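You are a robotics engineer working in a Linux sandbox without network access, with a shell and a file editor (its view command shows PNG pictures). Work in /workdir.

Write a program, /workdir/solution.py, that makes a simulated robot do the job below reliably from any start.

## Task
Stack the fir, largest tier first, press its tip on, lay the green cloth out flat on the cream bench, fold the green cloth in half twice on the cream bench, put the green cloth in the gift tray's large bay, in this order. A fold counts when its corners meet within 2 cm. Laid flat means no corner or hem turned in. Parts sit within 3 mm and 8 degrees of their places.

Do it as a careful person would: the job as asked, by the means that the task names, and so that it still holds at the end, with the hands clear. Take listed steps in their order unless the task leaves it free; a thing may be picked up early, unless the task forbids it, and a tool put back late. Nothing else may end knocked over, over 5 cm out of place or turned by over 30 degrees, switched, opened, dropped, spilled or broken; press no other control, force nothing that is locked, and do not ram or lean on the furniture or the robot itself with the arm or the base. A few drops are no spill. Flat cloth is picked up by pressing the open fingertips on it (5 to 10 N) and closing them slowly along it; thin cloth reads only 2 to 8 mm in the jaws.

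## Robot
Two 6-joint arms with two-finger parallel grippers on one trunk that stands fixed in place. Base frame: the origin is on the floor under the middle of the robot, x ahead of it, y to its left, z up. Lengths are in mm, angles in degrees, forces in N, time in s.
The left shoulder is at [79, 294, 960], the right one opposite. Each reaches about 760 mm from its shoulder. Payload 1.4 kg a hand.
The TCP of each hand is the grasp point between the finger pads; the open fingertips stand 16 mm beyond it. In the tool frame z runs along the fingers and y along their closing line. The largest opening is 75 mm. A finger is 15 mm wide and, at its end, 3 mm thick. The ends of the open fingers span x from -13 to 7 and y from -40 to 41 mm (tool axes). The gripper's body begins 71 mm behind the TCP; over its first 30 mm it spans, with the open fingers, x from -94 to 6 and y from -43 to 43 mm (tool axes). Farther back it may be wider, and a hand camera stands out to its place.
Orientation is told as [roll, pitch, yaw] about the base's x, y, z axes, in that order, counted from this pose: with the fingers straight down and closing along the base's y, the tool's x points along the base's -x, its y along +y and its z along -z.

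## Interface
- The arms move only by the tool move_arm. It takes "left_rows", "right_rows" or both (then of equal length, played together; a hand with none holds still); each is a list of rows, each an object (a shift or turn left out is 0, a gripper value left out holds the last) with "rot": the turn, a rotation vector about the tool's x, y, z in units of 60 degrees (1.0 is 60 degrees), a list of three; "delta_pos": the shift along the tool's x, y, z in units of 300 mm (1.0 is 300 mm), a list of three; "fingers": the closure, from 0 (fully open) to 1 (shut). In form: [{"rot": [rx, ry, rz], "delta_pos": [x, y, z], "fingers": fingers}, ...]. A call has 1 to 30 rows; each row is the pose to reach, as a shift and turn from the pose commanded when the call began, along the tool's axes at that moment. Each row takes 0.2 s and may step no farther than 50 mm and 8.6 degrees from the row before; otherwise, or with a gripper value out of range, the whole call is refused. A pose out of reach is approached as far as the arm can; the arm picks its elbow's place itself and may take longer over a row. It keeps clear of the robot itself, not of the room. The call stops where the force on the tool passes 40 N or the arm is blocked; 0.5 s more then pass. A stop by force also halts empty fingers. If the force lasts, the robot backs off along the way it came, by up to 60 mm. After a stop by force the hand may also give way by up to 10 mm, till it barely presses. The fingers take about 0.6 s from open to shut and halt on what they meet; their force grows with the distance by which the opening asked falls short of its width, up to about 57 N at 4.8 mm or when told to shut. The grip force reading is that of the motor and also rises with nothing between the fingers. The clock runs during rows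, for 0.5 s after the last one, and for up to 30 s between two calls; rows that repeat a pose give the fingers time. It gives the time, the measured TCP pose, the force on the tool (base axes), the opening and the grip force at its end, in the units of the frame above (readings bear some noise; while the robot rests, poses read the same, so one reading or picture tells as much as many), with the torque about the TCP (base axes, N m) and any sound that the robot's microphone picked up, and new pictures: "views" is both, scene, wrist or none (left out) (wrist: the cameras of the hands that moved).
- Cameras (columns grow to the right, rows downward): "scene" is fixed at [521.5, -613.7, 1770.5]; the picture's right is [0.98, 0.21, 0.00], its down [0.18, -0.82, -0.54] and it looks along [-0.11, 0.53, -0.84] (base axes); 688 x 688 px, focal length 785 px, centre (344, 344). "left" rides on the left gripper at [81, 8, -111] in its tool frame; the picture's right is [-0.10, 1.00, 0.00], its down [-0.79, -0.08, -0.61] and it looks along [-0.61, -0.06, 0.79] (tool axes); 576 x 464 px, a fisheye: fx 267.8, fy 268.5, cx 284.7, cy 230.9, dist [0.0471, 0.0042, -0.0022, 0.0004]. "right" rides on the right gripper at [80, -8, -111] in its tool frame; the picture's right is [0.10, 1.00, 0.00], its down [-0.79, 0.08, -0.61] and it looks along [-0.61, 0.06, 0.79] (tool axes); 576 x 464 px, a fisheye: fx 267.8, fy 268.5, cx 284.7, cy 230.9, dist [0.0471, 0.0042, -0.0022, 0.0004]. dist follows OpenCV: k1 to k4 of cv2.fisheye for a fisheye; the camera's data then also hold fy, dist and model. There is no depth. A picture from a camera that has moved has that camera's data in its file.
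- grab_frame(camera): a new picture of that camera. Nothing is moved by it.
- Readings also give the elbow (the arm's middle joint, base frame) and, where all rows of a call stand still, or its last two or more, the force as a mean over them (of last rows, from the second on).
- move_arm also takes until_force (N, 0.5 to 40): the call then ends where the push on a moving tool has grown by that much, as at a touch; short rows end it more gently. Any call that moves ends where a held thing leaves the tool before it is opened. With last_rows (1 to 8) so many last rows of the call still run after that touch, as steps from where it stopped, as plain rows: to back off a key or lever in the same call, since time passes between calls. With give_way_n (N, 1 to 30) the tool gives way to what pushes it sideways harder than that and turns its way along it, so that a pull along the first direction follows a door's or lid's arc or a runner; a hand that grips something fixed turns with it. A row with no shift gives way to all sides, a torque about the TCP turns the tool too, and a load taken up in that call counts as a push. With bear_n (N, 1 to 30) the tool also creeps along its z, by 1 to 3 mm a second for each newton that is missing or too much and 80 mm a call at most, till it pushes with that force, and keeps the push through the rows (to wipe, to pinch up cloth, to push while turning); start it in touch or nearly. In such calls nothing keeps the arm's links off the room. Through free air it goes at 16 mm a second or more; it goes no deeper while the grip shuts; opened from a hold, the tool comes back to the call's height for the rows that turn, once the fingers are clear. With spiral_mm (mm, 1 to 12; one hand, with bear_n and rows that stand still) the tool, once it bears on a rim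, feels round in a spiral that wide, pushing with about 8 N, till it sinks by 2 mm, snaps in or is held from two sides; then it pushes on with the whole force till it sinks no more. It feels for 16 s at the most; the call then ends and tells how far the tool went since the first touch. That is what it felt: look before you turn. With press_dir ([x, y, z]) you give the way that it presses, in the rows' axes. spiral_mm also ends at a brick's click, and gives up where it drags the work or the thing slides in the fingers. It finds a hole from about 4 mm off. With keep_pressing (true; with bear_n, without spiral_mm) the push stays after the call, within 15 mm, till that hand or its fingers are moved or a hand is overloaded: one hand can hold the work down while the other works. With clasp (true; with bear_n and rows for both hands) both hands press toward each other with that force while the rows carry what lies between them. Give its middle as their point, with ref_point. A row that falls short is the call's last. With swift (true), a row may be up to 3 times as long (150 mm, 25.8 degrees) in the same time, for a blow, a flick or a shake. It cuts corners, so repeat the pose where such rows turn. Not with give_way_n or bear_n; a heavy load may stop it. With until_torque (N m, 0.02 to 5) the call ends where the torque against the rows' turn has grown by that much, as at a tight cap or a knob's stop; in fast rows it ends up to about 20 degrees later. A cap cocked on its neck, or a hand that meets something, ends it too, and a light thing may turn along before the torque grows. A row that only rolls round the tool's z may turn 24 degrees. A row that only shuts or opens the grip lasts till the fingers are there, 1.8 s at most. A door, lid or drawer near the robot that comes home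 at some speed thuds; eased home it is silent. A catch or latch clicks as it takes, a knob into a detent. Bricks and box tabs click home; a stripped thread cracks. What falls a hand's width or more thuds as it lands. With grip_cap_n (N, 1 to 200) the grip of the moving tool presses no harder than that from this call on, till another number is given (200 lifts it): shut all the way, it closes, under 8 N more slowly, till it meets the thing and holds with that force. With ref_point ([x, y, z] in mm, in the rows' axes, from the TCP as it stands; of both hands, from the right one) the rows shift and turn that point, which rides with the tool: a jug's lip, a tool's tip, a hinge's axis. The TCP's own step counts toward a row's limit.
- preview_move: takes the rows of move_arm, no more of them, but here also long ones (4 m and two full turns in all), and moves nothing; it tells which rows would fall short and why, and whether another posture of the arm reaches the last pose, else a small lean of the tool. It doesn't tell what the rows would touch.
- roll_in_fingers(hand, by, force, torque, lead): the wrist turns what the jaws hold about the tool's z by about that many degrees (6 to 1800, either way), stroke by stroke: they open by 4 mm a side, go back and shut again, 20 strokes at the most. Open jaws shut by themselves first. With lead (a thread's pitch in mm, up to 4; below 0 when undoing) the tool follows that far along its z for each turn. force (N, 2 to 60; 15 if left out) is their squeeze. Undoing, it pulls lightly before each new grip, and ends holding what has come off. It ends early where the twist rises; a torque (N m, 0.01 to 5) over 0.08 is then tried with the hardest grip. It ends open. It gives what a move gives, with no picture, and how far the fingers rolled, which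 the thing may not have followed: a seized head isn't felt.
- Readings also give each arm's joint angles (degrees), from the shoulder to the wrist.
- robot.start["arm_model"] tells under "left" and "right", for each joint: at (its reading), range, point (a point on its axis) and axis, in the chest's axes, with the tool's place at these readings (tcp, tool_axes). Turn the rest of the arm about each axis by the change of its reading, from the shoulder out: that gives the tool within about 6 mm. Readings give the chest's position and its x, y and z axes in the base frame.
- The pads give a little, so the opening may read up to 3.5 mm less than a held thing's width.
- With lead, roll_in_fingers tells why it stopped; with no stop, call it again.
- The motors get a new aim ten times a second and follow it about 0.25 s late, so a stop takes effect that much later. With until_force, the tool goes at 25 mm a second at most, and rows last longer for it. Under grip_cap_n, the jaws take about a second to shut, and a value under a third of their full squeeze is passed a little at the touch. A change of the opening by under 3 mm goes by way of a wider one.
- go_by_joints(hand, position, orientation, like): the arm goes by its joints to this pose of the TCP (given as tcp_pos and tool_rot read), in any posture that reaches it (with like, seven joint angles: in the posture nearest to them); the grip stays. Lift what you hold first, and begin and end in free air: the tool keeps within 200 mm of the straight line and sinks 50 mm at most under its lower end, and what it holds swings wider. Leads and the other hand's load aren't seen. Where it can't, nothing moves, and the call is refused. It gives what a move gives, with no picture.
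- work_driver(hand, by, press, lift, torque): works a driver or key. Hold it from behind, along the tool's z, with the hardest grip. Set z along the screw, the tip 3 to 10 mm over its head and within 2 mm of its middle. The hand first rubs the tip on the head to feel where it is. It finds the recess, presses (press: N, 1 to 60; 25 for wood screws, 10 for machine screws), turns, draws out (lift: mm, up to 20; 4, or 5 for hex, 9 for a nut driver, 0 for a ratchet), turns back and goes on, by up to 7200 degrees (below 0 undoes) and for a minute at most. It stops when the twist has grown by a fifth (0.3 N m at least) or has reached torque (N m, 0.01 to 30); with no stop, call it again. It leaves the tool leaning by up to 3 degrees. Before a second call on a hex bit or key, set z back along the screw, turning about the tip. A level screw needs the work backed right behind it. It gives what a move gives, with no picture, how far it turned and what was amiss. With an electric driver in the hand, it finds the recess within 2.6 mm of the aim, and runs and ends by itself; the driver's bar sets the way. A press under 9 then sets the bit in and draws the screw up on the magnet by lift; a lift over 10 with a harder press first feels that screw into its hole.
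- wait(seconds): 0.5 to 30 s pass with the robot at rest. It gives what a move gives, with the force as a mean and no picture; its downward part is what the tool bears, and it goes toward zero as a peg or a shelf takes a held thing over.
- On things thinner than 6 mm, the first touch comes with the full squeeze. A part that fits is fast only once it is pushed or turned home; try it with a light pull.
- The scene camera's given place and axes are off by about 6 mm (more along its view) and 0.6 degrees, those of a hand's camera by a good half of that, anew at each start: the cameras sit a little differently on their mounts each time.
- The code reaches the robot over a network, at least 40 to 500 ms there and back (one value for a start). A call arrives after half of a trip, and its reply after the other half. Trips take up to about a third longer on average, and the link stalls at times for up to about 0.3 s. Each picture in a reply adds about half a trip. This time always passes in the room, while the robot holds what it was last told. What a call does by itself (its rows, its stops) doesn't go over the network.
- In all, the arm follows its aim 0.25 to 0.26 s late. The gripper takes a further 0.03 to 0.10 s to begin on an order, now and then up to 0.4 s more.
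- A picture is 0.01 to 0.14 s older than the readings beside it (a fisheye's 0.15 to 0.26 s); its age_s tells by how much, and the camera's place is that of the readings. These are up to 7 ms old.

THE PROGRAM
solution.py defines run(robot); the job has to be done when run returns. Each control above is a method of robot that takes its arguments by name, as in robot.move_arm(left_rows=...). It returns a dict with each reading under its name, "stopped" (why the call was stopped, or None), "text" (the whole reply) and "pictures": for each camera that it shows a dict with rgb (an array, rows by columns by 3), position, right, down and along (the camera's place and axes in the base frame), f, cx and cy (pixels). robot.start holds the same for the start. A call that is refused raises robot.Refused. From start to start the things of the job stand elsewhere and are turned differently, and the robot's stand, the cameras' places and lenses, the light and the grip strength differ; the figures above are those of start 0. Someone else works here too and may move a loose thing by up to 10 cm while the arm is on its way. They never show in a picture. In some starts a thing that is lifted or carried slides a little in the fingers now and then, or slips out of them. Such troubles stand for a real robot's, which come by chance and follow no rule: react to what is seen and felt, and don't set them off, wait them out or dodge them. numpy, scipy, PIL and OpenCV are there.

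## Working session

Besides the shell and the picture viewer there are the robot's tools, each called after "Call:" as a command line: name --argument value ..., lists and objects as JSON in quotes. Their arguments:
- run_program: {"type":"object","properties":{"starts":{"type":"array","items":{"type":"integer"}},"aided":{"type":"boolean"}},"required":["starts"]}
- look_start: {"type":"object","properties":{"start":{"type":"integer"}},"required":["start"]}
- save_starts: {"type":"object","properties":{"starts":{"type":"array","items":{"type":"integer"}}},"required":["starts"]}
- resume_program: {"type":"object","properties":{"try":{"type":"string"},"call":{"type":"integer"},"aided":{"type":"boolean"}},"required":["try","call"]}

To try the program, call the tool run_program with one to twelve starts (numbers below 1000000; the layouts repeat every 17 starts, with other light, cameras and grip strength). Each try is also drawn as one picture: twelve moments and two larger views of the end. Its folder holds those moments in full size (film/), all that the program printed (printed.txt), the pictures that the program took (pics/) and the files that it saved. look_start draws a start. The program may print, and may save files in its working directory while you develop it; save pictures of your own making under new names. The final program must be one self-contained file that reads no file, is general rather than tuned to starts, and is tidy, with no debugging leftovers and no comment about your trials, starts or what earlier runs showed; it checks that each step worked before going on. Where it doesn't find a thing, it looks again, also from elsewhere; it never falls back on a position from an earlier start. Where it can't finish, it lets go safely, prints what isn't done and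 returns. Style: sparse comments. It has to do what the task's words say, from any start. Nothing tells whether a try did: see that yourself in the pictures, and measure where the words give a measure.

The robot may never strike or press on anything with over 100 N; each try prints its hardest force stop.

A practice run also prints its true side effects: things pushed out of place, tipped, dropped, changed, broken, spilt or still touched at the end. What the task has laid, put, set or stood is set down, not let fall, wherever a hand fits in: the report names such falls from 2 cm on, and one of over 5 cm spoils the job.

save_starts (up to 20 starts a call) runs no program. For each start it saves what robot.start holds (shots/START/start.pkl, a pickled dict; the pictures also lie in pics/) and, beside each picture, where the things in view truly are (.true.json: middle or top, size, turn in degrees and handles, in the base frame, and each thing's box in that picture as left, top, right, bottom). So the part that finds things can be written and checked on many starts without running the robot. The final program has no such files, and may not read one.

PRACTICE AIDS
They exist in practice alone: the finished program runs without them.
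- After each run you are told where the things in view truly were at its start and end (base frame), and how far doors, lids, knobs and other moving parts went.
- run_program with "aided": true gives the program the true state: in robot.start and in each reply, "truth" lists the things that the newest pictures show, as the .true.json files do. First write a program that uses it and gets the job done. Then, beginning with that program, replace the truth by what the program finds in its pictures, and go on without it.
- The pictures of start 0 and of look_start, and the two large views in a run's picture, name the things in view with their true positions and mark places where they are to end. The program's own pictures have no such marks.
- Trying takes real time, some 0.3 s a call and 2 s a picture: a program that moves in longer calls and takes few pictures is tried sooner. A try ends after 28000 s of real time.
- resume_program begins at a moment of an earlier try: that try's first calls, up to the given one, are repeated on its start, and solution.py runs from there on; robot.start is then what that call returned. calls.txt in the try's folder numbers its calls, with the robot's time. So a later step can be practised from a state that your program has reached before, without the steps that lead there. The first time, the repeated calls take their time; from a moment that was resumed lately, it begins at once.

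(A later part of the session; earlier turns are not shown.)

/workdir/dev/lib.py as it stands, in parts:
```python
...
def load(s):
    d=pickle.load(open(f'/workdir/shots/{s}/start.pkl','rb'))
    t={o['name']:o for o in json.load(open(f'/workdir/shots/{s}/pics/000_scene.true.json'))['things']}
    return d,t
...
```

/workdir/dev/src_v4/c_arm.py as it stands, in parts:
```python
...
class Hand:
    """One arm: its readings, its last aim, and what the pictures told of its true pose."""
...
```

```bash
cd /workdir/dev; cat > t14.py <<'E'
from lib import *
import re
for d in sorted(glob.glob('/workdir/runs/0[12]*')):
  try: log=pickle.load(open(d+'/log.pkl','rb'))
  except Exception: continue
  n=0
  for k,(nm,kw,r) in enumerate(log):
    if 'would meet' in r['text'] and n<3:
        n+=1; L,R=Hand('left',r),Hand('right',r); a,b=L.balls,R.balls
        D=cdist(a[:,:3],b[:,:3])-a[:,None,3]-b[:,3]
        print(d[14:],k,re.findall(r'would meet ([^;)]*)',r['text'])[0],round(D.min()),[int(i) for i in np.unravel_index(D.argmin(),D.shape)],L.reading[0].round(),R.reading[0].round(),np.round(r['left_joint angles']),np.round(r['right_joint angles']))
E
python3 t14.py | cut -c1-220 | tail -22
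```

```text
012_start5 46 the robot's body 38 [36, 52] [267. 146. 742.] [255. -72. 746.] [ 27.  23.   0. 136.  22.  89.  72.] [ 56.  29.   0. 124.  28.  88. -73.]
012_start5 47 the robot's body 49 [36, 52] [259. 157. 741.] [254. -75. 743.] [ 26.  21.   0. 138.  21.  90.  71.] [ 57.  28.   0. 125.  27.  89. -73.]
012_start5 51 the robot's body 52 [36, 52] [255. 161. 747.] [255. -75. 743.] [ 25.  21.   0. 137.  24.  90.  70.] [ 56.  28.   0. 126.  25.  89. -72.]
015_start124 38 the other arm -14 [52, 52] [316. 191. 756.] [304.  74. 753.] [ 20.  28.   0. 122.  30.  90.  20.] [52. 53.  0. 77. 48. 90. 57.]
015_start124 40 the other arm -14 [52, 52] [316. 191. 750.] [301.  71. 750.] [ 20.  28.   0. 122.  29.  90.  20.] [52. 53.  0. 77. 48. 90. 57.]
015_start175 50 the other arm 4 [43, 51] [559. 131. 764.] [350. 180. 777.] [21. 65.  0. 50. 51. 97.  6.] [ 68.  59.   0.  65.  40. 104. -98.]
015_start175 52 the other arm -7 [48, 49] [431.   8. 751.] [357. 197. 779.] [ 48.  45.   0.  98.  12. 110. -28.] [ 69.  56.   0.  78.  10. 111. -48.]
015_start56 38 the robot's body 53 [36, 52] [272. 255. 749.] [270.  15. 753.] [  3.  19.   0. 140.  23.  89.  48.] [ 62.  39.   0. 104.  36.  90. -68.]
015_start56 45 the robot's body 129 [13, 52] [271. 299. 983.] [270.  15. 758.] [ -0. -10.   0. 108.  75.  89.  -0.] [ 62.  38.   0. 104.  36.  90. -68.]
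016_start192 41 the robot's body 67 [36, 52] [300. 254. 743.] [275.  15. 748.] [  0.  24.   0. 134.  22.  86.  42.] [ 62.  37.   0. 108.  28.  90. -64.]
016_start192 42 the robot's body 64 [36, 52] [301. 250. 744.] [279.  19. 749.] [  0.  24.   0. 134.  22.  84.  43.] [ 62.  37.   0. 108.  28.  91. -64.]
016_start192 43 the robot's body 70 [36, 52] [298. 258. 742.] [275.  17. 748.] [  0.  24.   0. 134.  23.  86.  42.] [ 62.  37.   0. 109.  27.  91. -64.]
019_start5 12 the other arm -2 [10, 52] [410.  33. 826.] [438.  -6. 756.] [ 32.  22.   0. 118.   4.  72. -22.] [36. 58.  0. 65. 50. 93. 39.]
019_start5 13 the other arm -3 [10, 52] [410.  33. 826.] [437.  -6. 755.] [ 32.  22.   0. 118.   4.  72. -22.] [36. 58.  0. 65. 50. 93. 39.]
019_start5 14 the other arm -2 [10, 52] [410.  33. 826.] [437.  -6. 755.] [ 32.  22.   0. 118.   4.  72. -22.] [36. 58.  0. 65. 50. 93. 39.]
023_start5 169 the other arm 15 [43, 52] [562. 214. 813.] [274. 177. 785.] [ 4. 61.  0. 48. 70. 90. 88.] [66. 65.  0. 45. 58. 92. 11.]
023_start5 171 the other arm 14 [43, 52] [555. 213. 827.] [274. 177. 785.] [ 5. 61.  0. 44. 76. 89. 94.] [66. 65.  0. 45. 58. 92. 11.]
023_start5 177 the other arm 9 [42, 52] [560. 218. 841.] [273. 177. 793.] [ 4. 56.  0. 49. 70. 89. 82.] [ 68.  63.   0.  48.  56.  93. -16.]
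```

```bash
cd /workdir/runs; cat */say.txt | grep -o "stopped[^{(]*([^)]*)[^({;]*" | sed 's/row [0-9]*/row N/; s/at [0-9]* N/at N/' | sort | uniq -c | sort -rn | head; cat */say.txt | grep -o "'heard': '[^']*'" | sort | uniq -c; grep -l "thud" */say.txt; ls 023_start1; cat ../dev/t4.py
```

```text
     24 stopped in row N (right hand): the arm was blocked 
     17 stopped in row N (left hand): the held thing left the tool
      8 stopped in row N (left hand): the arm was blocked 
      7 stopped in row N (right hand): the held thing left the tool
      6 stopped in row N (right hand): the force on the tool passed its limit at N 
      3 stopped in row N (left hand): the force on the tool passed its limit at N 
      1 stopped in row N (right hand): the arm was blocked
      1 stopped in row N (right hand): it sank and bears again, or is held from two sides
      2 'heard': 'pop'
     22 'heard': 'snap'
      3 'heard': 'thud'
009_start6/say.txt
023_start10/say.txt
023_start8/say.txt
calls.txt
film
film.png
log.pkl
pics
printed.txt
say.txt
solution.py
stash.pkl
from lib import *
VERB[0]=1
exec(open('xlib.py').read())
import lib; lib.VAR=VAR; lib.snap=lib.wrist=lambda *a:None
class Rb: pass
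def mk(s):
    d,t=load(s); r=Rb(); r.start=d; cell=Cell(r); cell.camera=trueview(s); cell.bench=np.array([*t['cream bench']['top'][:2],0]); cell.tray=np.array([*t['gift tray']['centre'][:2],0]); cell.post=cell.tray[:2]+[-115,50]
    fr=lambda t:(lambda P:np.array([*P[2],bearing(P[0]-P[2])]))(np.array(t['green cloth']['own_corners'])[:,:2])
    o=place(fr(t),local(fr(load(5)[1]),find_outline(trueview(5),np.array([457,-95,0.]))))
    C=Cloth(cell); C.sheet=Sheet(o,np.ones(len(o),bool),CLOTH_SIZE); return C,cell
def ideal(frame,size,cut=0):
    b=box(size)
    if cut: b=np.array([b[0],b[1],b[2]-[0,cut],b[2]-[cut,0],b[3]])
    o=place(frame,sides(b,2,1)[0]); return Sheet(o,np.ones(len(o),bool),np.array(size,float),frame)
def dry(C):
    cell=C.cell; C.pinch=lambda c:True; C.carry=lambda l:None; C.n=0
    def look(e): C.sheet=ideal(np.array(e),C.size)
    def tow(ways,frames,force):
        e=C.sheet.frame; e=np.array([*place(frames[-1],local(frames[0],e)),e[2]+frames[-1][2]-frames[0][2]])
        if force==9: C.n+=1; C.sheet=ideal(np.array([*e[:2],wrap(e[2],180)]),C.size,120*(C.n==1))
        else: C.sheet=Sheet(place(frames[-1],local(frames[0],C.sheet.outline)),C.sheet.shown,C.size,e)
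        return True
    def follow(ways,**k):
        for h,w in ways.items():
            sl=min(slack(h.side,*q[:2]) for q in w); room=min(cell.clearance(h,*q[:2],20) for q in w)
            if sl<4 or room<15: say('   TIGHT',h.side,w[-1][0],round(sl),round(room))
            h.aim=h.reading=w[-1][:2]; h.width=3
        return True
    cell.follow=follow; cell.travel=lambda h,p,R,*a,**k: follow({h:[(p,R)]}); cell.glance=lambda h:None
    C.look,C.tow=look,tow
```

```bash
cd /workdir/runs; grep "left the tool" */say.txt | sed 's/say.txt://; s/ e \[[^]]*\]//; s/(left hand.*//; s/(right hand.*//' | cut -c1-130; grep -B3 "thud\|pop" 009_start6/say.txt | cut -c1-170 | head -12
```

```text
010_start13/  . 26 l t 53.9 n 7 [455.6 247.6 744.3] F [0.8 0. 8.8] w 8.1 stopped in row 5 
015_start107/  . 47 r t 119.1 n 9 [437.4 12. 741.5] F [-0. 0.5 5.3] w 5.4 stopped in row 7 
015_start107/  . 47 l t 119.1 n 9 [432.4 248.7 742.1] F [-0.2 0.3 7.4] w 5.4 stopped in row 7 
015_start192/  . 29 l t 72.6 n 9 [360.8 279.1 742.3] F [0.5 -0.7 8.2] w 34.9 stopped in row 4 
015_start192/  . 29 r t 72.6 n 9 [334.7 27. 741.2] F [-0.1 0. 5.7] w 32.1 stopped in row 4 
015_start39/  . 48 l t 125.9 n 9 [432.5 245.2 742.1] F [-1. 0.5 7.4] w 8.6 stopped in row 7 
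015_start39/  . 48 r t 125.9 n 9 [440.3 10.1 742.7] F [1. 1. 5.6] w 12.5 stopped in row 7 
015_start90/  . 46 l t 116.0 n 9 [466. 240.7 741.4] F [-0.5 0.3 6.9] w 8.4 stopped in row 7 
015_start90/  . 46 r t 116.0 n 9 [459.2 -2.1 740.1] F [-0.3 0.3 6.3] w 8.9 stopped in row 7 
017_start107/  . 39 l t 115.0 n 9 [368.2 272. 742.3] F [-1. 0. 8.5] w 6.4 stopped in row 7 
017_start158/  . 41 l t 100.9 n 9 [377.2 262.6 743.5] F [0.2 0.2 10.7] w 7.8 stopped in row 7 
017_start175/  . 88 r t 221.3 n 9 [432.4 20.9 743.6] F [0.4 0.4 6.2] w 17.7 stopped in row 6 
017_start175/  . 88 l t 221.3 n 9 [415.7 168.3 743.8] F [-1.4 4. 9. ] w 18.0 stopped in row 6 
017_start175/  . 100 r t 243.3 n 20 [461.8 13.8 872.8] F [-4.5 -3.4 -0.5] w 2.0 stopped in row 11 
017_start175/  . 100 l t 243.3 n 20 [450.7 157.3 876.9] F [0.1 0.3 0.7] w 0.0 stopped in row 11 
017_start192/  . 18 r t 44.3 n 9 [485.5 25.9 745.9] F [0.4 -0.4 6.1] w 7.5 stopped in row 7 
017_start192/  . 18 l t 44.3 n 9 [417.6 262.3 742.4] F [-1. -0.1 6.1] w 8.1 stopped in row 7 
017_start5/  . 69 l t 173.6 n 9 [456.5 213.4 741.9] F [-0.5 -0.1 6.3] w 8.1 stopped in row 7 
017_start5/  . 69 r t 173.6 n 9 [434.7 -31.3 742.1] F [-0.1 -0.1 6.3] w 7.6 stopped in row 7 
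017_start56/  . 20 r t 52.7 n 9 [482.7 36.2 748.4] F [-1.1 -1.4 7. ] w 7.3 stopped in row 7 
017_start56/  . 20 l t 52.7 n 9 [416.3 273.7 742.2] F [0.2 -0.4 6.3] w 8.7 stopped in row 7 
023_start0/  . 259 l t 493.5 n 6 [392.5 511.4 746.6] F [0.1 4.6 0.9] w 8.8 stopped in row 3 
023_start10/  . 68 r t 170.8 n 11 [356.2 -99.4 863.7] F [-2.1 -0.8 0.5] w 0.0 stopped in row 9 
023_start2/  . 254 l t 537.5 n 6 [396.4 408.2 745.2] F [0.5 3. -0.2] w 7.1 stopped in row 3 
   post top [264.2 -339.6] from [261.9 -343.5] 0.1 0.5 -0.48
  . 123 r t 229.4 n 6 [223.9 -293.5 880.4] e [0. 0. 0.] F [2.7 1. 4.1] w 23.1 stopped in row 6 (right hand): the arm was blocked (hand on something outside); the commande
  . 124 r t 232.1 n 13 [212.6 -294.2 884.9] e [0. 0. 0.] F [0.9 -0.2 -0.8] w 23.1 stopped in row 10 (right hand): the arm was blocked (hand on something outside); the com
  . 125 r t 237.3 n 36 [203.8 -280.2 881. ] e [0. 0. 0.] F [0.8 0.6 0.3] w 23.1 stopped in row 23 (right hand): the arm was blocked (hand on something outside); the comma
--
  . 128 r t 244.4 n 36 [197.8 -261.7 868.7] e [0. 0. 0.] F [0.7 1. -0.9] w 23.1 {'right hand out of reach, approached as far as the arm can': 'row 1 (row 1: joint 4 at it
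  . 129 r t 245.3 n 35 [197.8 -261.7 868.6] e [0. 0. 0.] F [0.3 1. 0.4] w 23.1 {'right hand out of reach, approached as far as the arm can': 'row 1 (row 1: joint 4 at its
  . 130 r t 246.2 n 35 [197.8 -261.7 868.6] e [0. 0. 0.] F [0.5 0.6 -0.7] w 23.1 {'right hand out of reach, approached as far as the arm can': 'row 1 (row 1: joint 4 at i
  . 131 r t 247.4 n 2 [198. -261.7 868.6] e [0.1 0. -0. ] F [0.5 0.2 -0.2] w 46.1 {'heard': 'thud', 'stops so far': 4}
```

```bash
cd /workdir && wc -l src/*.py dev/*.py
```

```text
   115 src/a_geometry.py
   197 src/b_vision.py
   228 src/c_arm.py
   266 src/d_cell.py
   384 src/e_fir.py
   125 src/f_shape.py
   218 src/g_strokes.py
   373 src/h_cloth.py
     4 src/z_main.py
    13 dev/an1.py
    16 dev/an2.py
    20 dev/an3.py
    11 dev/an4.py
    14 dev/an5.py
    15 dev/an6.py
     9 dev/an7.py
   146 dev/base0.py
    18 dev/common.py
    39 dev/devtail.py
   210 dev/e1.py
     4 dev/ed.py
    27 dev/film.py
    39 dev/lib.py
   107 dev/pnp.py
    17 dev/rep.py
    13 dev/sheet.py
    18 dev/t.py
    19 dev/t10.py
    30 dev/t11.py
    11 dev/t12.py
    24 dev/t13.py
    11 dev/t14.py
    24 dev/t2.py
    21 dev/t3.py
    30 dev/t4.py
    19 dev/t5.py
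     7 dev/t6.py
     5 dev/t7.py
    21 dev/t8.py
    18 dev/t9.py
     7 dev/t_room.py
    31 dev/x1.py
     4 dev/x10.py
    36 dev/x11.py
     4 dev/x2.py
    89 dev/x3.py
    11 dev/x4.py
    41 dev/x5.py
    32 dev/x6.py
    55 dev/x7.py
     7 dev/x8.py
     4 dev/x9.py
    15 dev/xl2.py
    56 dev/xlib.py
     1 dev/xv.py
  3279 total
```

```bash
cd /workdir && cat src/a_geometry.py src/b_vision.py src/c_arm.py
```

```text
"""Stack the fir, then flatten and fold the cloth and pack it into the gift tray.

Lengths are in mm and angles in degrees. A hand's pose is the point between
its fingertips and its rotation matrix.
"""
import copy
import itertools

import cv2
import numpy as np
from scipy.ndimage import gaussian_filter1d, map_coordinates
from scipy.optimize import linear_sum_assignment
from scipy.spatial.distance import cdist
from scipy.spatial.transform import Rotation

BENCH_Z = 740.0
BENCH_SIZE = np.array([580.0, 900.0])
TRAY_SIZE = np.array([336.0, 236.0])
TRAY_RIM_Z = BENCH_Z + 30
TRAY_FLOOR_Z = BENCH_Z + 5
BAY_CENTRE = np.array([50.0, 0.0])
BAY_SIZE = 224.0

UP = np.array([0.0, 0.0, 1.0])
DOWN = np.diag([-1.0, 1.0, -1.0])


class Failed(Exception):
    """A step that could not be done."""


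# ---------------------------------------------------------------- geometry

def norm(v):
    return np.linalg.norm(v, axis=-1)


def unit(v):
    v = np.asarray(v, float)
    return v / np.maximum(norm(v), 1e-9)[..., None]


def dot(a, b):
    return (a * b).sum(-1)


def perp(v):
    return np.stack([-v[..., 1], v[..., 0]], -1)


def bearing(v):
    v = np.asarray(v)
    return np.degrees(np.arctan2(v[..., 1], v[..., 0]))


def heading(angle):
    return np.stack([np.cos(np.radians(angle)), np.sin(np.radians(angle))], -1)


def wrap(angle, period=360):
    return (angle + period / 2) % period - period / 2


def at(xy, z):
    xy = np.asarray(xy, float)[..., :2]
    return np.concatenate([xy, np.broadcast_to(z, xy.shape[:-1])[..., None]], -1)


def turn(vector):
    return cv2.Rodrigues(np.radians(np.asarray(vector, float)))[0]


def turn_of(R):
    return Rotation.from_matrix(R).as_rotvec(degrees=True)


def attitude(yaw, lean):
    """Jaws level; with a positive lean the fingers point along the yaw."""
    return turn([0, 0, yaw]) @ turn([0, -lean, 0]) @ DOWN


def place(frame, points):
    """Points given in a planar frame (x, y, yaw), in the room."""
    points, u = np.asarray(points, float), heading(frame[2])
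    return np.asarray(frame[:2]) + points[..., :1] * u + points[..., 1:2] * perp(u)


def local(frame, points):
    d, u = np.asarray(points, float)[..., :2] - frame[:2], heading(frame[2])
    return np.stack([d @ u, d @ perp(u)], -1)


def ahead(frame, distance):
    return np.array([*place(frame, [distance, 0]), frame[2]])


def box(size):
    return np.array([[-1, -1], [1, -1], [1, 1], [-1, 1]]) * np.asarray(size) / 2


def along(a, b, step, margin=0.0):
    a, b = np.asarray(a, float), np.asarray(b, float)
    length = norm(b - a)
    return a + np.linspace(margin, length - margin, max(2, int(length / step)))[:, None] * unit(b - a)


def sides(polygon, step, margin):
    """Points on a counter-clockwise polygon, with their inward normals."""
    points, inward = [], []
    for a, b in zip(polygon, np.roll(polygon, -1, 0)):
        points.append(along(a, b, step, margin))
        inward.append(np.tile(perp(unit(b - a)), (len(points[-1]), 1)))
    return np.vstack(points), np.vstack(inward)


# ------------------------------------------------------------------ vision

class View:
    """A picture with its camera."""

    def __init__(self, picture):
        self.rgb = np.asarray(picture['rgb'], np.float32)
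        self.t = np.array(picture['position'], float)
        self.R = np.array([picture[k] for k in ('right', 'down', 'along')], float).T
        self.f = np.array([picture['f'], picture.get('fy', picture['f'])])
        self.c = np.array([picture['cx'], picture['cy']])
        self.lens = picture.get('dist') if picture.get('model') == 'fisheye' else None
        soft = cv2.GaussianBlur(self.rgb, (0, 0), 0.7)
        self.red, self.grey = 2 * soft[..., 0] - soft[..., 1], soft.mean(2)
        tint = (soft[..., 1] + 1) / (soft[..., 0] + 1)
        pale = (self.grey >= np.percentile(self.grey, 70)) & (np.abs(tint - 0.98) < 0.09)
        balanced = soft[..., 0] * (np.median(tint[pale]) if pale.any() else 1)
        self.green = (soft[..., 1] - balanced) / (soft[..., 1] + balanced + 20)
        self.blind = np.ones(self.grey.shape, bool)
        self.blind[2:-2, 2:-2] = False
        if self.lens is not None:
            v, u = np.indices(self.grey.shape)
            self.blind |= np.hypot(u - self.c[0], v - self.c[1]) > 1.07 * self.f[0]

    def posed(self, t, R):
        view = copy.copy(self)
        view.t, view.R = t, R
        return view

    def moved(self, twist, pivot):
        R = turn(twist[3:6])
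        return self.posed(pivot + twist[:3] + R @ (self.t - pivot), R @ self.R)

    def bend(self, angle):
        return angle * (1 + sum(k * angle ** (2 * i + 2) for i, k in enumerate(self.lens)))

    def project(self, points):
        q = (np.asarray(points, float) - self.t) @ self.R
        if self.lens is None:
            return self.c + self.f * q[..., :2] / np.maximum(q[..., 2:], 1)
        angle = np.minimum(np.arctan2(norm(q[..., :2]), q[..., 2]), 1.6)
        return self.c + self.f * unit(q[..., :2]) * self.bend(angle)[..., None]

    def rays(self, pixels):
        q = (np.asarray(pixels, float) - self.c) / self.f
        if self.lens is not None:
            angles = np.linspace(0, 1.5, 300)
            q = unit(q) * np.tan(np.interp(norm(q), self.bend(angles), angles))[..., None]
        return unit(at(q, 1.0)) @ self.R.T

    def cast(self, pixels, z):
        rays = self.rays(pixels)
        return (self.t + rays * ((z - self.t[2]) / np.minimum(rays[..., 2:], -1e-3)))[..., :2]

    def sample(self, image, points):
        return pick(image, self.project(points))

    def normals(self, points, inward):
        """Picture normals of level edges, toward the side that inward names."""
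        pixels = self.project(points)
        n = perp(unit(self.project(points + at(perp(inward), 0.0)) - pixels))
        return n * np.sign(((self.project(points + at(inward, 0.0)) - pixels) * n).sum(1))[:, None]


def pick(image, pixels):
    where = [pixels[..., 1], pixels[..., 0]]
    if image.dtype == bool:
        return map_coordinates(image.view(np.uint8), where, order=0, mode='nearest') > 0
    return map_coordinates(image, where, order=1, mode='nearest')


def grid(low, high, step):
    return np.stack(np.meshgrid(*(np.arange(a, b, step) for a, b in zip(low, high)), indexing='ij'), -1)


def scan_edges(image, blind, pixels, normals, reach, contrast):
    """Rising edges along each normal: their offsets and their weights from 0 to 1."""
    s = np.arange(-np.ceil(reach) - 2, np.ceil(reach) + 2.1, 0.5)
    line = pixels[:, None] + s[:, None] * normals[:, None]
    profile = sum(pick(image, line + k * perp(normals)[:, None]) for k in (-1, 0, 1)) / 3
    hidden = pick(blind, line)
    rise = profile[:, 4:] - profile[:, :-4]
    a, b, c = rise[:, :-2], rise[:, 1:-1], rise[:, 2:]
    peak = (b >= a) & (b > c) & (b > contrast / 3) & ~hidden[:, :-6] & ~hidden[:, 6:]
    offsets = s[3:-3] + 0.25 * np.clip((a - c) / np.minimum(a - 2 * b + c, -1e-9), -1, 1)
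    return offsets, peak * np.minimum(b / contrast, 1)


def fit_edges(image, blind, draw, cov, contrast, noise=1.0):
    """Fit a model's outline to a picture, starting from zero parameters with covariance cov.

    draw(x) gives the outline's pixels and its normals toward the brighter side.
    Returns x, the information that the picture gave, and which points were matched.
    """
    def linearise(x):
        pixels, normals = draw(x)
        steps = [((draw(x + e)[0] - pixels) * normals).sum(1) for e in np.eye(len(x)) * 0.05]
        return pixels, normals, np.array(steps).T / 0.05

    rng = np.random.default_rng(0)
    prior = np.linalg.inv(cov)
    x, spread = np.zeros(len(cov)), 1.5 * cov
    for _ in range(12):
        pixels, normals, J = linearise(x)
        shown = ~pick(blind, pixels)
        if shown.sum() < 4:
            return x, np.zeros_like(cov), np.zeros(len(pixels), bool)
        width = np.median(np.sqrt(((J @ spread) * J).sum(1))[shown])
        if width < 0.8:
            break
        offsets, weights = scan_edges(image, blind, pixels, normals, min(4 * width + 3, 80), contrast)
        blur = max(2.0, 0.8 * width)
        score = cv2.GaussianBlur(weights, (2 * int(3 * blur) + 1, 1), blur) * blur * 2.5
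        score = np.pad(np.minimum(score, 1), ((0, 0), (1, 1)))
        tries = rng.multivariate_normal(np.zeros(len(x)), spread, 1500)
        index = np.clip(np.rint(2 * tries @ J.T).astype(int) + score.shape[1] // 2, 0, score.shape[1] - 1)
        merit = score[np.arange(len(J)), index].sum(1) - 0.15 * (((x + tries) @ prior) * (x + tries)).sum(1)
        best = tries[np.argsort(merit)[-60:]]
        x, spread = x + best.mean(0), 0.9 * np.atleast_2d(np.cov(best.T)) + 0.12 * spread
    for reach in (3.0, 2.0, 1.5, 1.2):
        pixels, normals, J = linearise(x)
        offsets, weights = scan_edges(image, blind, pixels, normals, 1.5 * reach, contrast)
        weights = weights * np.exp(-(offsets / reach) ** 2)
        rows, nearest = np.arange(len(J)), weights.argmax(1)
        offset, weight = offsets[rows, nearest], weights[rows, nearest]
        info = J.T @ (J * weight[:, None]) / noise ** 2
        x = x + np.linalg.solve(info + prior, J.T @ (weight * offset) / noise ** 2 - prior @ x)
    return x, info, weight > 0.2


def tray_walls(step):
    """Points on the middle of the tray's walls and divider, with their normals."""
    points, normals = sides(box(TRAY_SIZE - 6), step, 10)
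    x = BAY_CENTRE[0] - BAY_SIZE / 2 - 3
    divider = along([x, -BAY_SIZE / 2], [x, BAY_SIZE / 2], step, 8)
    return np.vstack([points, divider]), np.vstack([normals, np.tile([1.0, 0.0], (len(divider), 1))])


def room_edges(bench, tray, eye):
    """The bench's edges and those of the tray's rim that face the eye (given in the tray's frame)."""
    points, inward = sides(box(BENCH_SIZE), 16, 10)
    walls, normals = tray_walls(10)
    normals = normals * np.where(((walls - eye) * normals).sum(1) > 0, 1, -1)[:, None]
    return (np.vstack([at(place(bench, points), BENCH_Z), at(place(tray, walls - 3 * normals), TRAY_RIM_Z)]),
            np.vstack([place([0, 0, bench[2]], inward), place([0, 0, tray[2]], normals)]))


def search_outline(view, points, bright, z, yaws):
    """The planar frame at which an outline, brighter toward its normals, fits best."""
    step, low = 2.0, np.array([0.0, -800.0])
    room = at(grid(low, [1100, 800], step), z)
    plan = cv2.GaussianBlur(np.log(view.sample(view.grey, room) + 15), (0, 0), 0.8)
    slope = np.stack(np.gradient(plan), -1) * ~view.sample(view.blind, room)[..., None]
    slope = (slope / (norm(slope)[..., None] + 0.04)).astype(np.float32)
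    found = []
    for yaw in yaws:
        cells = np.rint(place([0, 0, yaw], points) / step).astype(int)
        corner = cells.min(0)
        pattern = np.zeros((*(cells.max(0) - corner + 1), 2), np.float32)
        pattern[tuple((cells - corner).T)] = place([0, 0, yaw], bright)
        _, score, _, spot = cv2.minMaxLoc(cv2.matchTemplate(slope, pattern, cv2.TM_CCORR))
        found.append((score, *(low + (np.array(spot[::-1]) - corner) * step), yaw))
    return np.array(max(found)[1:])


def search_tray(view):
    walls, normals = tray_walls(3)
    return search_outline(view, np.vstack([walls - 3 * normals, walls + 3 * normals]),
                          np.vstack([normals, -normals]), TRAY_RIM_Z, np.arange(-30, 30.1, 1.5))


def find_room(view):
    """The scene camera's corrected pose and the frames of the bench and the tray, or None."""
    points, inward = sides(box(BENCH_SIZE), 4, 10)
    bench = search_outline(view, np.vstack([points + k * inward for k in range(-8, 9, 2)]),
                           np.tile(inward, (9, 1)), BENCH_Z, np.arange(-10, 10.1, 1.0))
    tray = search_tray(view)
    eye = local(tray, view.t)

    def draw(x):
        trial = view.moved(x, view.t)
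        edge, bright = room_edges(bench + x[6:9], tray + x[9:], eye)
        return trial.project(edge), trial.normals(edge, bright)

    cov = np.diag(np.square([7, 7, 7, 0.5, 0.5, 0.5, 12, 12, 0.6, 12, 12, 0.8]))
    cov[:3, :3] += 15 ** 2 * np.outer(view.R[:, 2], view.R[:, 2])
    # The searches have already put both middles on the right pixels.
    def middles(x):
        return view.moved(x, view.t).project([at(bench + x[6:9], BENCH_Z), at(tray + x[9:], TRAY_RIM_Z)]).ravel()
    J = np.array([middles(e) - middles(0 * e) for e in np.eye(12)]).T / np.array([[5], [5], [1.5], [1.5]])
    cov = np.linalg.inv(np.linalg.inv(cov) + J.T @ J)
    x, _, matched = fit_edges(view.grey, view.blind, draw, cov, 25)
    if matched[-len(tray_walls(10)[0]):].mean() < 0.4 or matched.mean() < 0.4:
        return None
    return view.moved(x, view.t), bench + x[6:9], tray + x[9:]


# -------------------------------------------------------------------- arms

SHOULDER = {'left': np.array([60.0, 300.0, 960.0]), 'right': np.array([60.0, -300.0, 960.0])}
UPPER_ARM, FOREARM, ELBOW_KINK, WRIST_LINK = 264.0, 252.2, 13.76, 74.0
JOINT_RANGE = np.array([[-140, 140], [-60, 112], [27, 165], [-85, 85], [8, 172], [-114, 114]], float)
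TCP = np.array([0.0, 0.0, -16.0])
WRIST = np.array([-44.0, 0.0, -182.4])
STIFFNESS = np.array([400.0, 400.0, 400.0, 20.0, 15.0, 10.0]) * 1000  # N mm a radian
FRICTION = 0.4
PLATFORM = (np.array([-20.0, 0.0, 0.0]), np.array([360.0, 860.0]), 793.0, 853.0)


def solve_arm(side, p, R):
    """Joint angles for poses; out of reach shows as an elbow below its range."""
    x, y, z = np.moveaxis(R, -1, 0)
    w = p + R @ WRIST - SHOULDER[side]
    out = at(unit(w[..., :2]), 0.0)
    pitch = np.degrees(np.arctan2(dot(z, out), z[..., 2])) % 360
    link = heading(pitch)
    span = np.stack([w[..., 2], norm(w[..., :2]) - 20], -1) - WRIST_LINK * link
    c = (dot(span, span) - UPPER_ARM ** 2 - FOREARM ** 2) / (2 * UPPER_ARM * FOREARM)
    bend = np.degrees(np.arccos(np.clip(c, -1, 1)))
    lift = bearing(span) - bearing([UPPER_ARM, 0] + FOREARM * heading(bend))
    axis = link[..., 1:] * UP - link[..., :1] * out
    return np.stack([bearing(w), lift, bend + ELBOW_KINK - 100 * np.maximum(c - 1, 0), pitch - lift - bend - ELBOW_KINK,
                     np.degrees(np.arccos(dot(z[..., :2], perp(out)))),
                     np.degrees(np.arctan2(dot(y, axis), -dot(x, axis)))], -1)


def pose_arm(side, q):
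    """A point on each joint's axis, the axes, and the hand's pose."""
    plane = turn([0, 0, q[0]])
    shoulder = SHOULDER[side] + 20 * plane[:, 0]
    elbow = shoulder + plane @ turn([0, q[1], 0]) @ UP * UPPER_ARM
    wrist = elbow + plane @ turn([0, q[1] + q[2] - ELBOW_KINK, 0]) @ UP * FOREARM
    link = plane @ turn([0, q[1] + q[2] + q[3] - 180, 0])
    centre = wrist - WRIST_LINK * link[:, 2]
    R = link @ turn([90 - q[4], 0, 0]) @ turn([0, 0, -q[5]]) @ DOWN
    points = np.array([SHOULDER[side], shoulder, elbow, wrist, centre, centre])
    axes = np.array([UP, plane[:, 1], plane[:, 1], plane[:, 1], link[:, 0], R[:, 2]])
    return points, axes, (centre - R @ WRIST, R)


def slack(side, p, R):
    """How far the joints are from their ends. The elbow counts half, as it turns fast near full stretch."""
    q = solve_arm(side, p, R)
    return (np.minimum(q - JOINT_RANGE[:, 0], JOINT_RANGE[:, 1] - q) * [1, 1, 0.5, 1, 1, 1]).min(-1)


def lowest_corner(R):
    """From a hand's point to the corner on which its leaning fingertips touch down."""
    return R[:, 0] * (-13 if R[2, 0] > 0 else 6)


def hand_balls(p, R, gap):
    """The gripper and its camera as spheres (x, y, z, radius)."""
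    finger = np.array([[3, 2, -2, 2], [-3, 2, -2, 2], [3, 3, -15, 3], [-13, 3, -16, 3], [3, 5, -30, 5],
                       [-25, 4, -33, 4], [0, 9, -52, 9], [-40, 4, -46, 4], [-60, 4, -55, 4],
                       [-76, 4, -60, 4], [-90, 4, -64, 4], [-3, 14, -80, 14], [-30, 14, -80, 14]], float)
    finger[:, 1] += gap / 2
    body = [[x, y, -102, 20] for x in (-12, -44, -76) for y in (-25, 25)]
    body += [[-44, 0, -135, 38], [-44, 0, -182, 36], [25, 0, -140, 10], [55, 0, -135, 12], [93, 0, -142, 24]]
    balls = np.vstack([finger, finger * [1, -1, 1, 1], body])
    return np.column_stack([p + balls[:, :3] @ R.T, balls[:, 3]])


def link_balls(side, p, R):
    """The arm as spheres: first its mount and upper arm (eight), then forearm and wrist."""
    (mount, shoulder, elbow, wrist, centre, _), axes, _ = pose_arm(side, solve_arm(side, p, R))
    kink = np.cross(unit(wrist - elbow), axes[2]) * 45
    points = [mount - 70 * UP, *np.linspace(shoulder, elbow, 7), *np.linspace(elbow + kink, wrist, 7),
              centre + 55 * axes[4]]
    return np.column_stack([points, np.full(len(points), 44.0)])


def arm_balls(side, p, R, gap):
    return np.vstack([hand_balls(p, R, gap), link_balls(side, p, R)])


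def ball_gap(a, b):
    return (cdist(a[:, :3], b[:, :3]) - a[:, None, 3] - b[:, 3]).min()


def block_gap(balls, block):
    frame, size, low, high = block
    d = np.column_stack([np.abs(local(frame, balls)) - size / 2,
                         np.abs(balls[:, 2] - (low + high) / 2) - (high - low) / 2])
    return (norm(np.maximum(d, 0)) + np.minimum(d.max(1), 0) - balls[:, 3]).min()


def tray_gap(balls, tray):
    spots = local(tray, balls)
    outside = np.abs(spots) - TRAY_SIZE / 2
    level = np.maximum(norm(np.maximum(outside, 0)) + np.minimum(outside.max(1), 0), BAY_SIZE / 2 - np.abs(spots - BAY_CENTRE).max(1))
    d = np.column_stack([level, balls[:, 2] - TRAY_RIM_Z])
    return (norm(np.maximum(d, 0)) + np.minimum(d.max(1), 0) - balls[:, 3]).min()


def pillar_gap(balls, centre, radius, top):
    d = np.column_stack([norm(balls[:, :2] - centre) - radius, balls[:, 2] - top])
    return (norm(np.maximum(d, 0)) + np.minimum(d.max(1), 0) - balls[:, 3]).min()


def screened(eye, points, balls):
    """Which points the spheres hide from the eye."""
    d, rays = balls[:, :3] - eye, unit(points - eye)
    depth = rays @ d.T
    return ((depth > 0) & ((d * d).sum(1) - depth ** 2 < (balls[:, 3] + 12) ** 2)).any(-1)


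class Hand:
    """One arm: its readings, its last aim, and what the pictures told of its true pose."""

    # Spread of six joint zeros, two tilts and three shifts of the mount.
    FIXED = np.square([1.5, 1.5, 1.5, 2.5, 2.5, 4.5, 1.0, 1.3, 10, 10, 6])
    POSTURAL = np.square([0.3, 0.4, 0.4, 0.7, 0.7, 0.5, 0, 0, 1.5, 1.5, 1.5])
    PLAY = np.square([0.04, 0.04, 0.04, 0.15, 0.15, 0.15, 0, 0, 0.2, 0.2, 0.2])
    POSTURE_SCALE = np.array([25, 25, 30, 35, 25, 60])

    def __init__(self, side, reply):
        self.side = side
        self.read(reply)
        self.aim = self.reading
        self.gap = self.width
        self.fixes, self.fix_weights, self.bias = [], None, np.zeros(6)
        self.tip_pixels = [], []
        self.adrift = True
        self.load = 0.0

    def read(self, reply):
        R = Rotation.from_euler('xyz', reply[self.side + '_tool_rot'], degrees=True).as_matrix() @ DOWN
        self.reading = np.array(reply[self.side + '_tcp_pos']) - R @ TCP, R
        self.width = reply[self.side + '_grip_width']
        self.force = np.array(reply.get(self.side + '_mean force', reply[self.side + '_wrist_force']))

    def posture(self, p, R):
        """The joint angles, and how each source of error moves the hand."""
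        q = solve_arm(self.side, p, R)
        points, axes, _ = pose_arm(self.side, q)
        points, axes = np.vstack([points, points[0], points[0]]), np.vstack([axes, np.eye(3)[:2]])
        return q, np.vstack([np.hstack([np.radians(np.cross(axes, p - points)), axes]), np.eye(6)[:3]]).T

    def kernel(self, a, b):
        near = np.exp(-0.5 * norm((a[0] - b[0]) / self.POSTURE_SCALE) ** 2)
        return (a[1] * (self.FIXED + near * self.POSTURAL)) @ b[1].T

    def error(self, p, R):
        """Mean and covariance of the twist from a read pose to the true one (a Gaussian process)."""
        here = self.posture(p, R)
        cov = self.kernel(here, here) + (here[1] * self.PLAY) @ here[1].T
        if not self.fixes:
            return np.zeros(6), cov
        cross = np.hstack([self.kernel(here, fix) for fix in self.fixes])
        gain = cross @ self.fix_weights
        return gain @ np.concatenate([fix[2] for fix in self.fixes]), cov - gain @ cross.T

    def learn(self, twist, cov, afresh):
        q, J = self.posture(*self.reading)
        if afresh:
            self.fixes = [fix for fix in self.fixes if norm((fix[0] - q) / self.POSTURE_SCALE) > 1.5]
        self.fixes = self.fixes[-59:] + [(q, J, twist, cov + (J * self.PLAY) @ J.T)]
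        K = np.block([[self.kernel(a, b) + (a[3] if a is b else 0) for b in self.fixes] for a in self.fixes])
        self.fix_weights = np.linalg.inv(K)
        self.bias = self.error(*self.reading)[0]

    def truly(self, p, R):
        twist = self.error(p, R)[0]
        return p + twist[:3], turn(twist[3:]) @ R

    def as_read(self, p, R):
        read = p, R
        for _ in range(3):
            twist = self.error(*read)[0]
            read = p - twist[:3], turn(-twist[3:]) @ R
        return read

    def pushing(self, p, R, force, sliding=0.0):
        """The pose to aim at so that the soft joints press down with a force at this one, sliding in a direction."""
        J = self.posture(*self.as_read(p, R))[1][:, :6]
        twist = J @ np.degrees(np.degrees(force * (FRICTION * sliding - UP) @ J[:3]) / STIFFNESS)
        return p + twist[:3], turn(twist[3:]) @ R

    def reaches(self, p, R):
        return slack(self.side, *self.as_read(p, R)) > 0

    @property
    def pose(self):
        return self.truly(*self.reading)

    @property
    def balls(self):
        return arm_balls(self.side, *self.pose, self.width)

    def eye(self, picture):
        """The hand's picture, its camera placed as the fingertips in it show."""
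        view, (p, R) = View(picture), self.reading
        weight, pull = 1e-3 * np.eye(3), np.zeros(3)
        for tip, pixels in zip(np.array([[5.2, -39.8, 0], [5.2, 39.8, 0]]) @ R.T + p, self.tip_pixels):
            pixel = find_fingertip(view, view.project(tip)) if self.width > 74 else None
            if pixel is not None:
                pixels.append(pixel)
            if pixels:
                ray = view.rays(np.median(pixels, 0))
                across = np.eye(3) - np.outer(ray, ray)
                weight, pull = weight + across, pull + across @ (tip - view.t)
        view.t = view.t + np.linalg.solve(weight, pull)
        half = self.width / 2
        shape = np.array([[10, half + 7, 3], [14, half + 24, -62], [14, 52, -90], [5, 45, -130], [0, 35, -190]])
        mask = np.zeros(view.blind.shape, np.uint8)
        cv2.fillPoly(mask, [np.int32(view.project(np.vstack([shape, shape[::-1] * [1, -1, 1]]) @ R.T + p))], 1)
        view.gripper = mask > 0
        return view


def find_fingertip(view, pixel):
    """The apex of the dark finger near a pixel, if it stands against a plain bright ground."""
    u, v = np.int32(pixel) - 16
    patch = cv2.resize(view.rgb[v:v + 32, u:u + 32].max(2), None, fx=4, fy=4)
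    ground = np.percentile(patch[:16], 5)
    _, labels = cv2.connectedComponents(np.uint8(patch < (ground + patch.min()) / 2))
    if ground < 70 or not labels[-1].any():
        return None
    rows, columns = np.nonzero(labels == np.bincount(labels[-1][labels[-1] > 0]).argmax())
    if np.ptp(columns[rows <= rows.min() + 16]) > 44:
        return None
    return np.array([columns[rows <= rows.min() + 4].mean(), rows.min()]) / 4 - 0.375 + [u, v]
```

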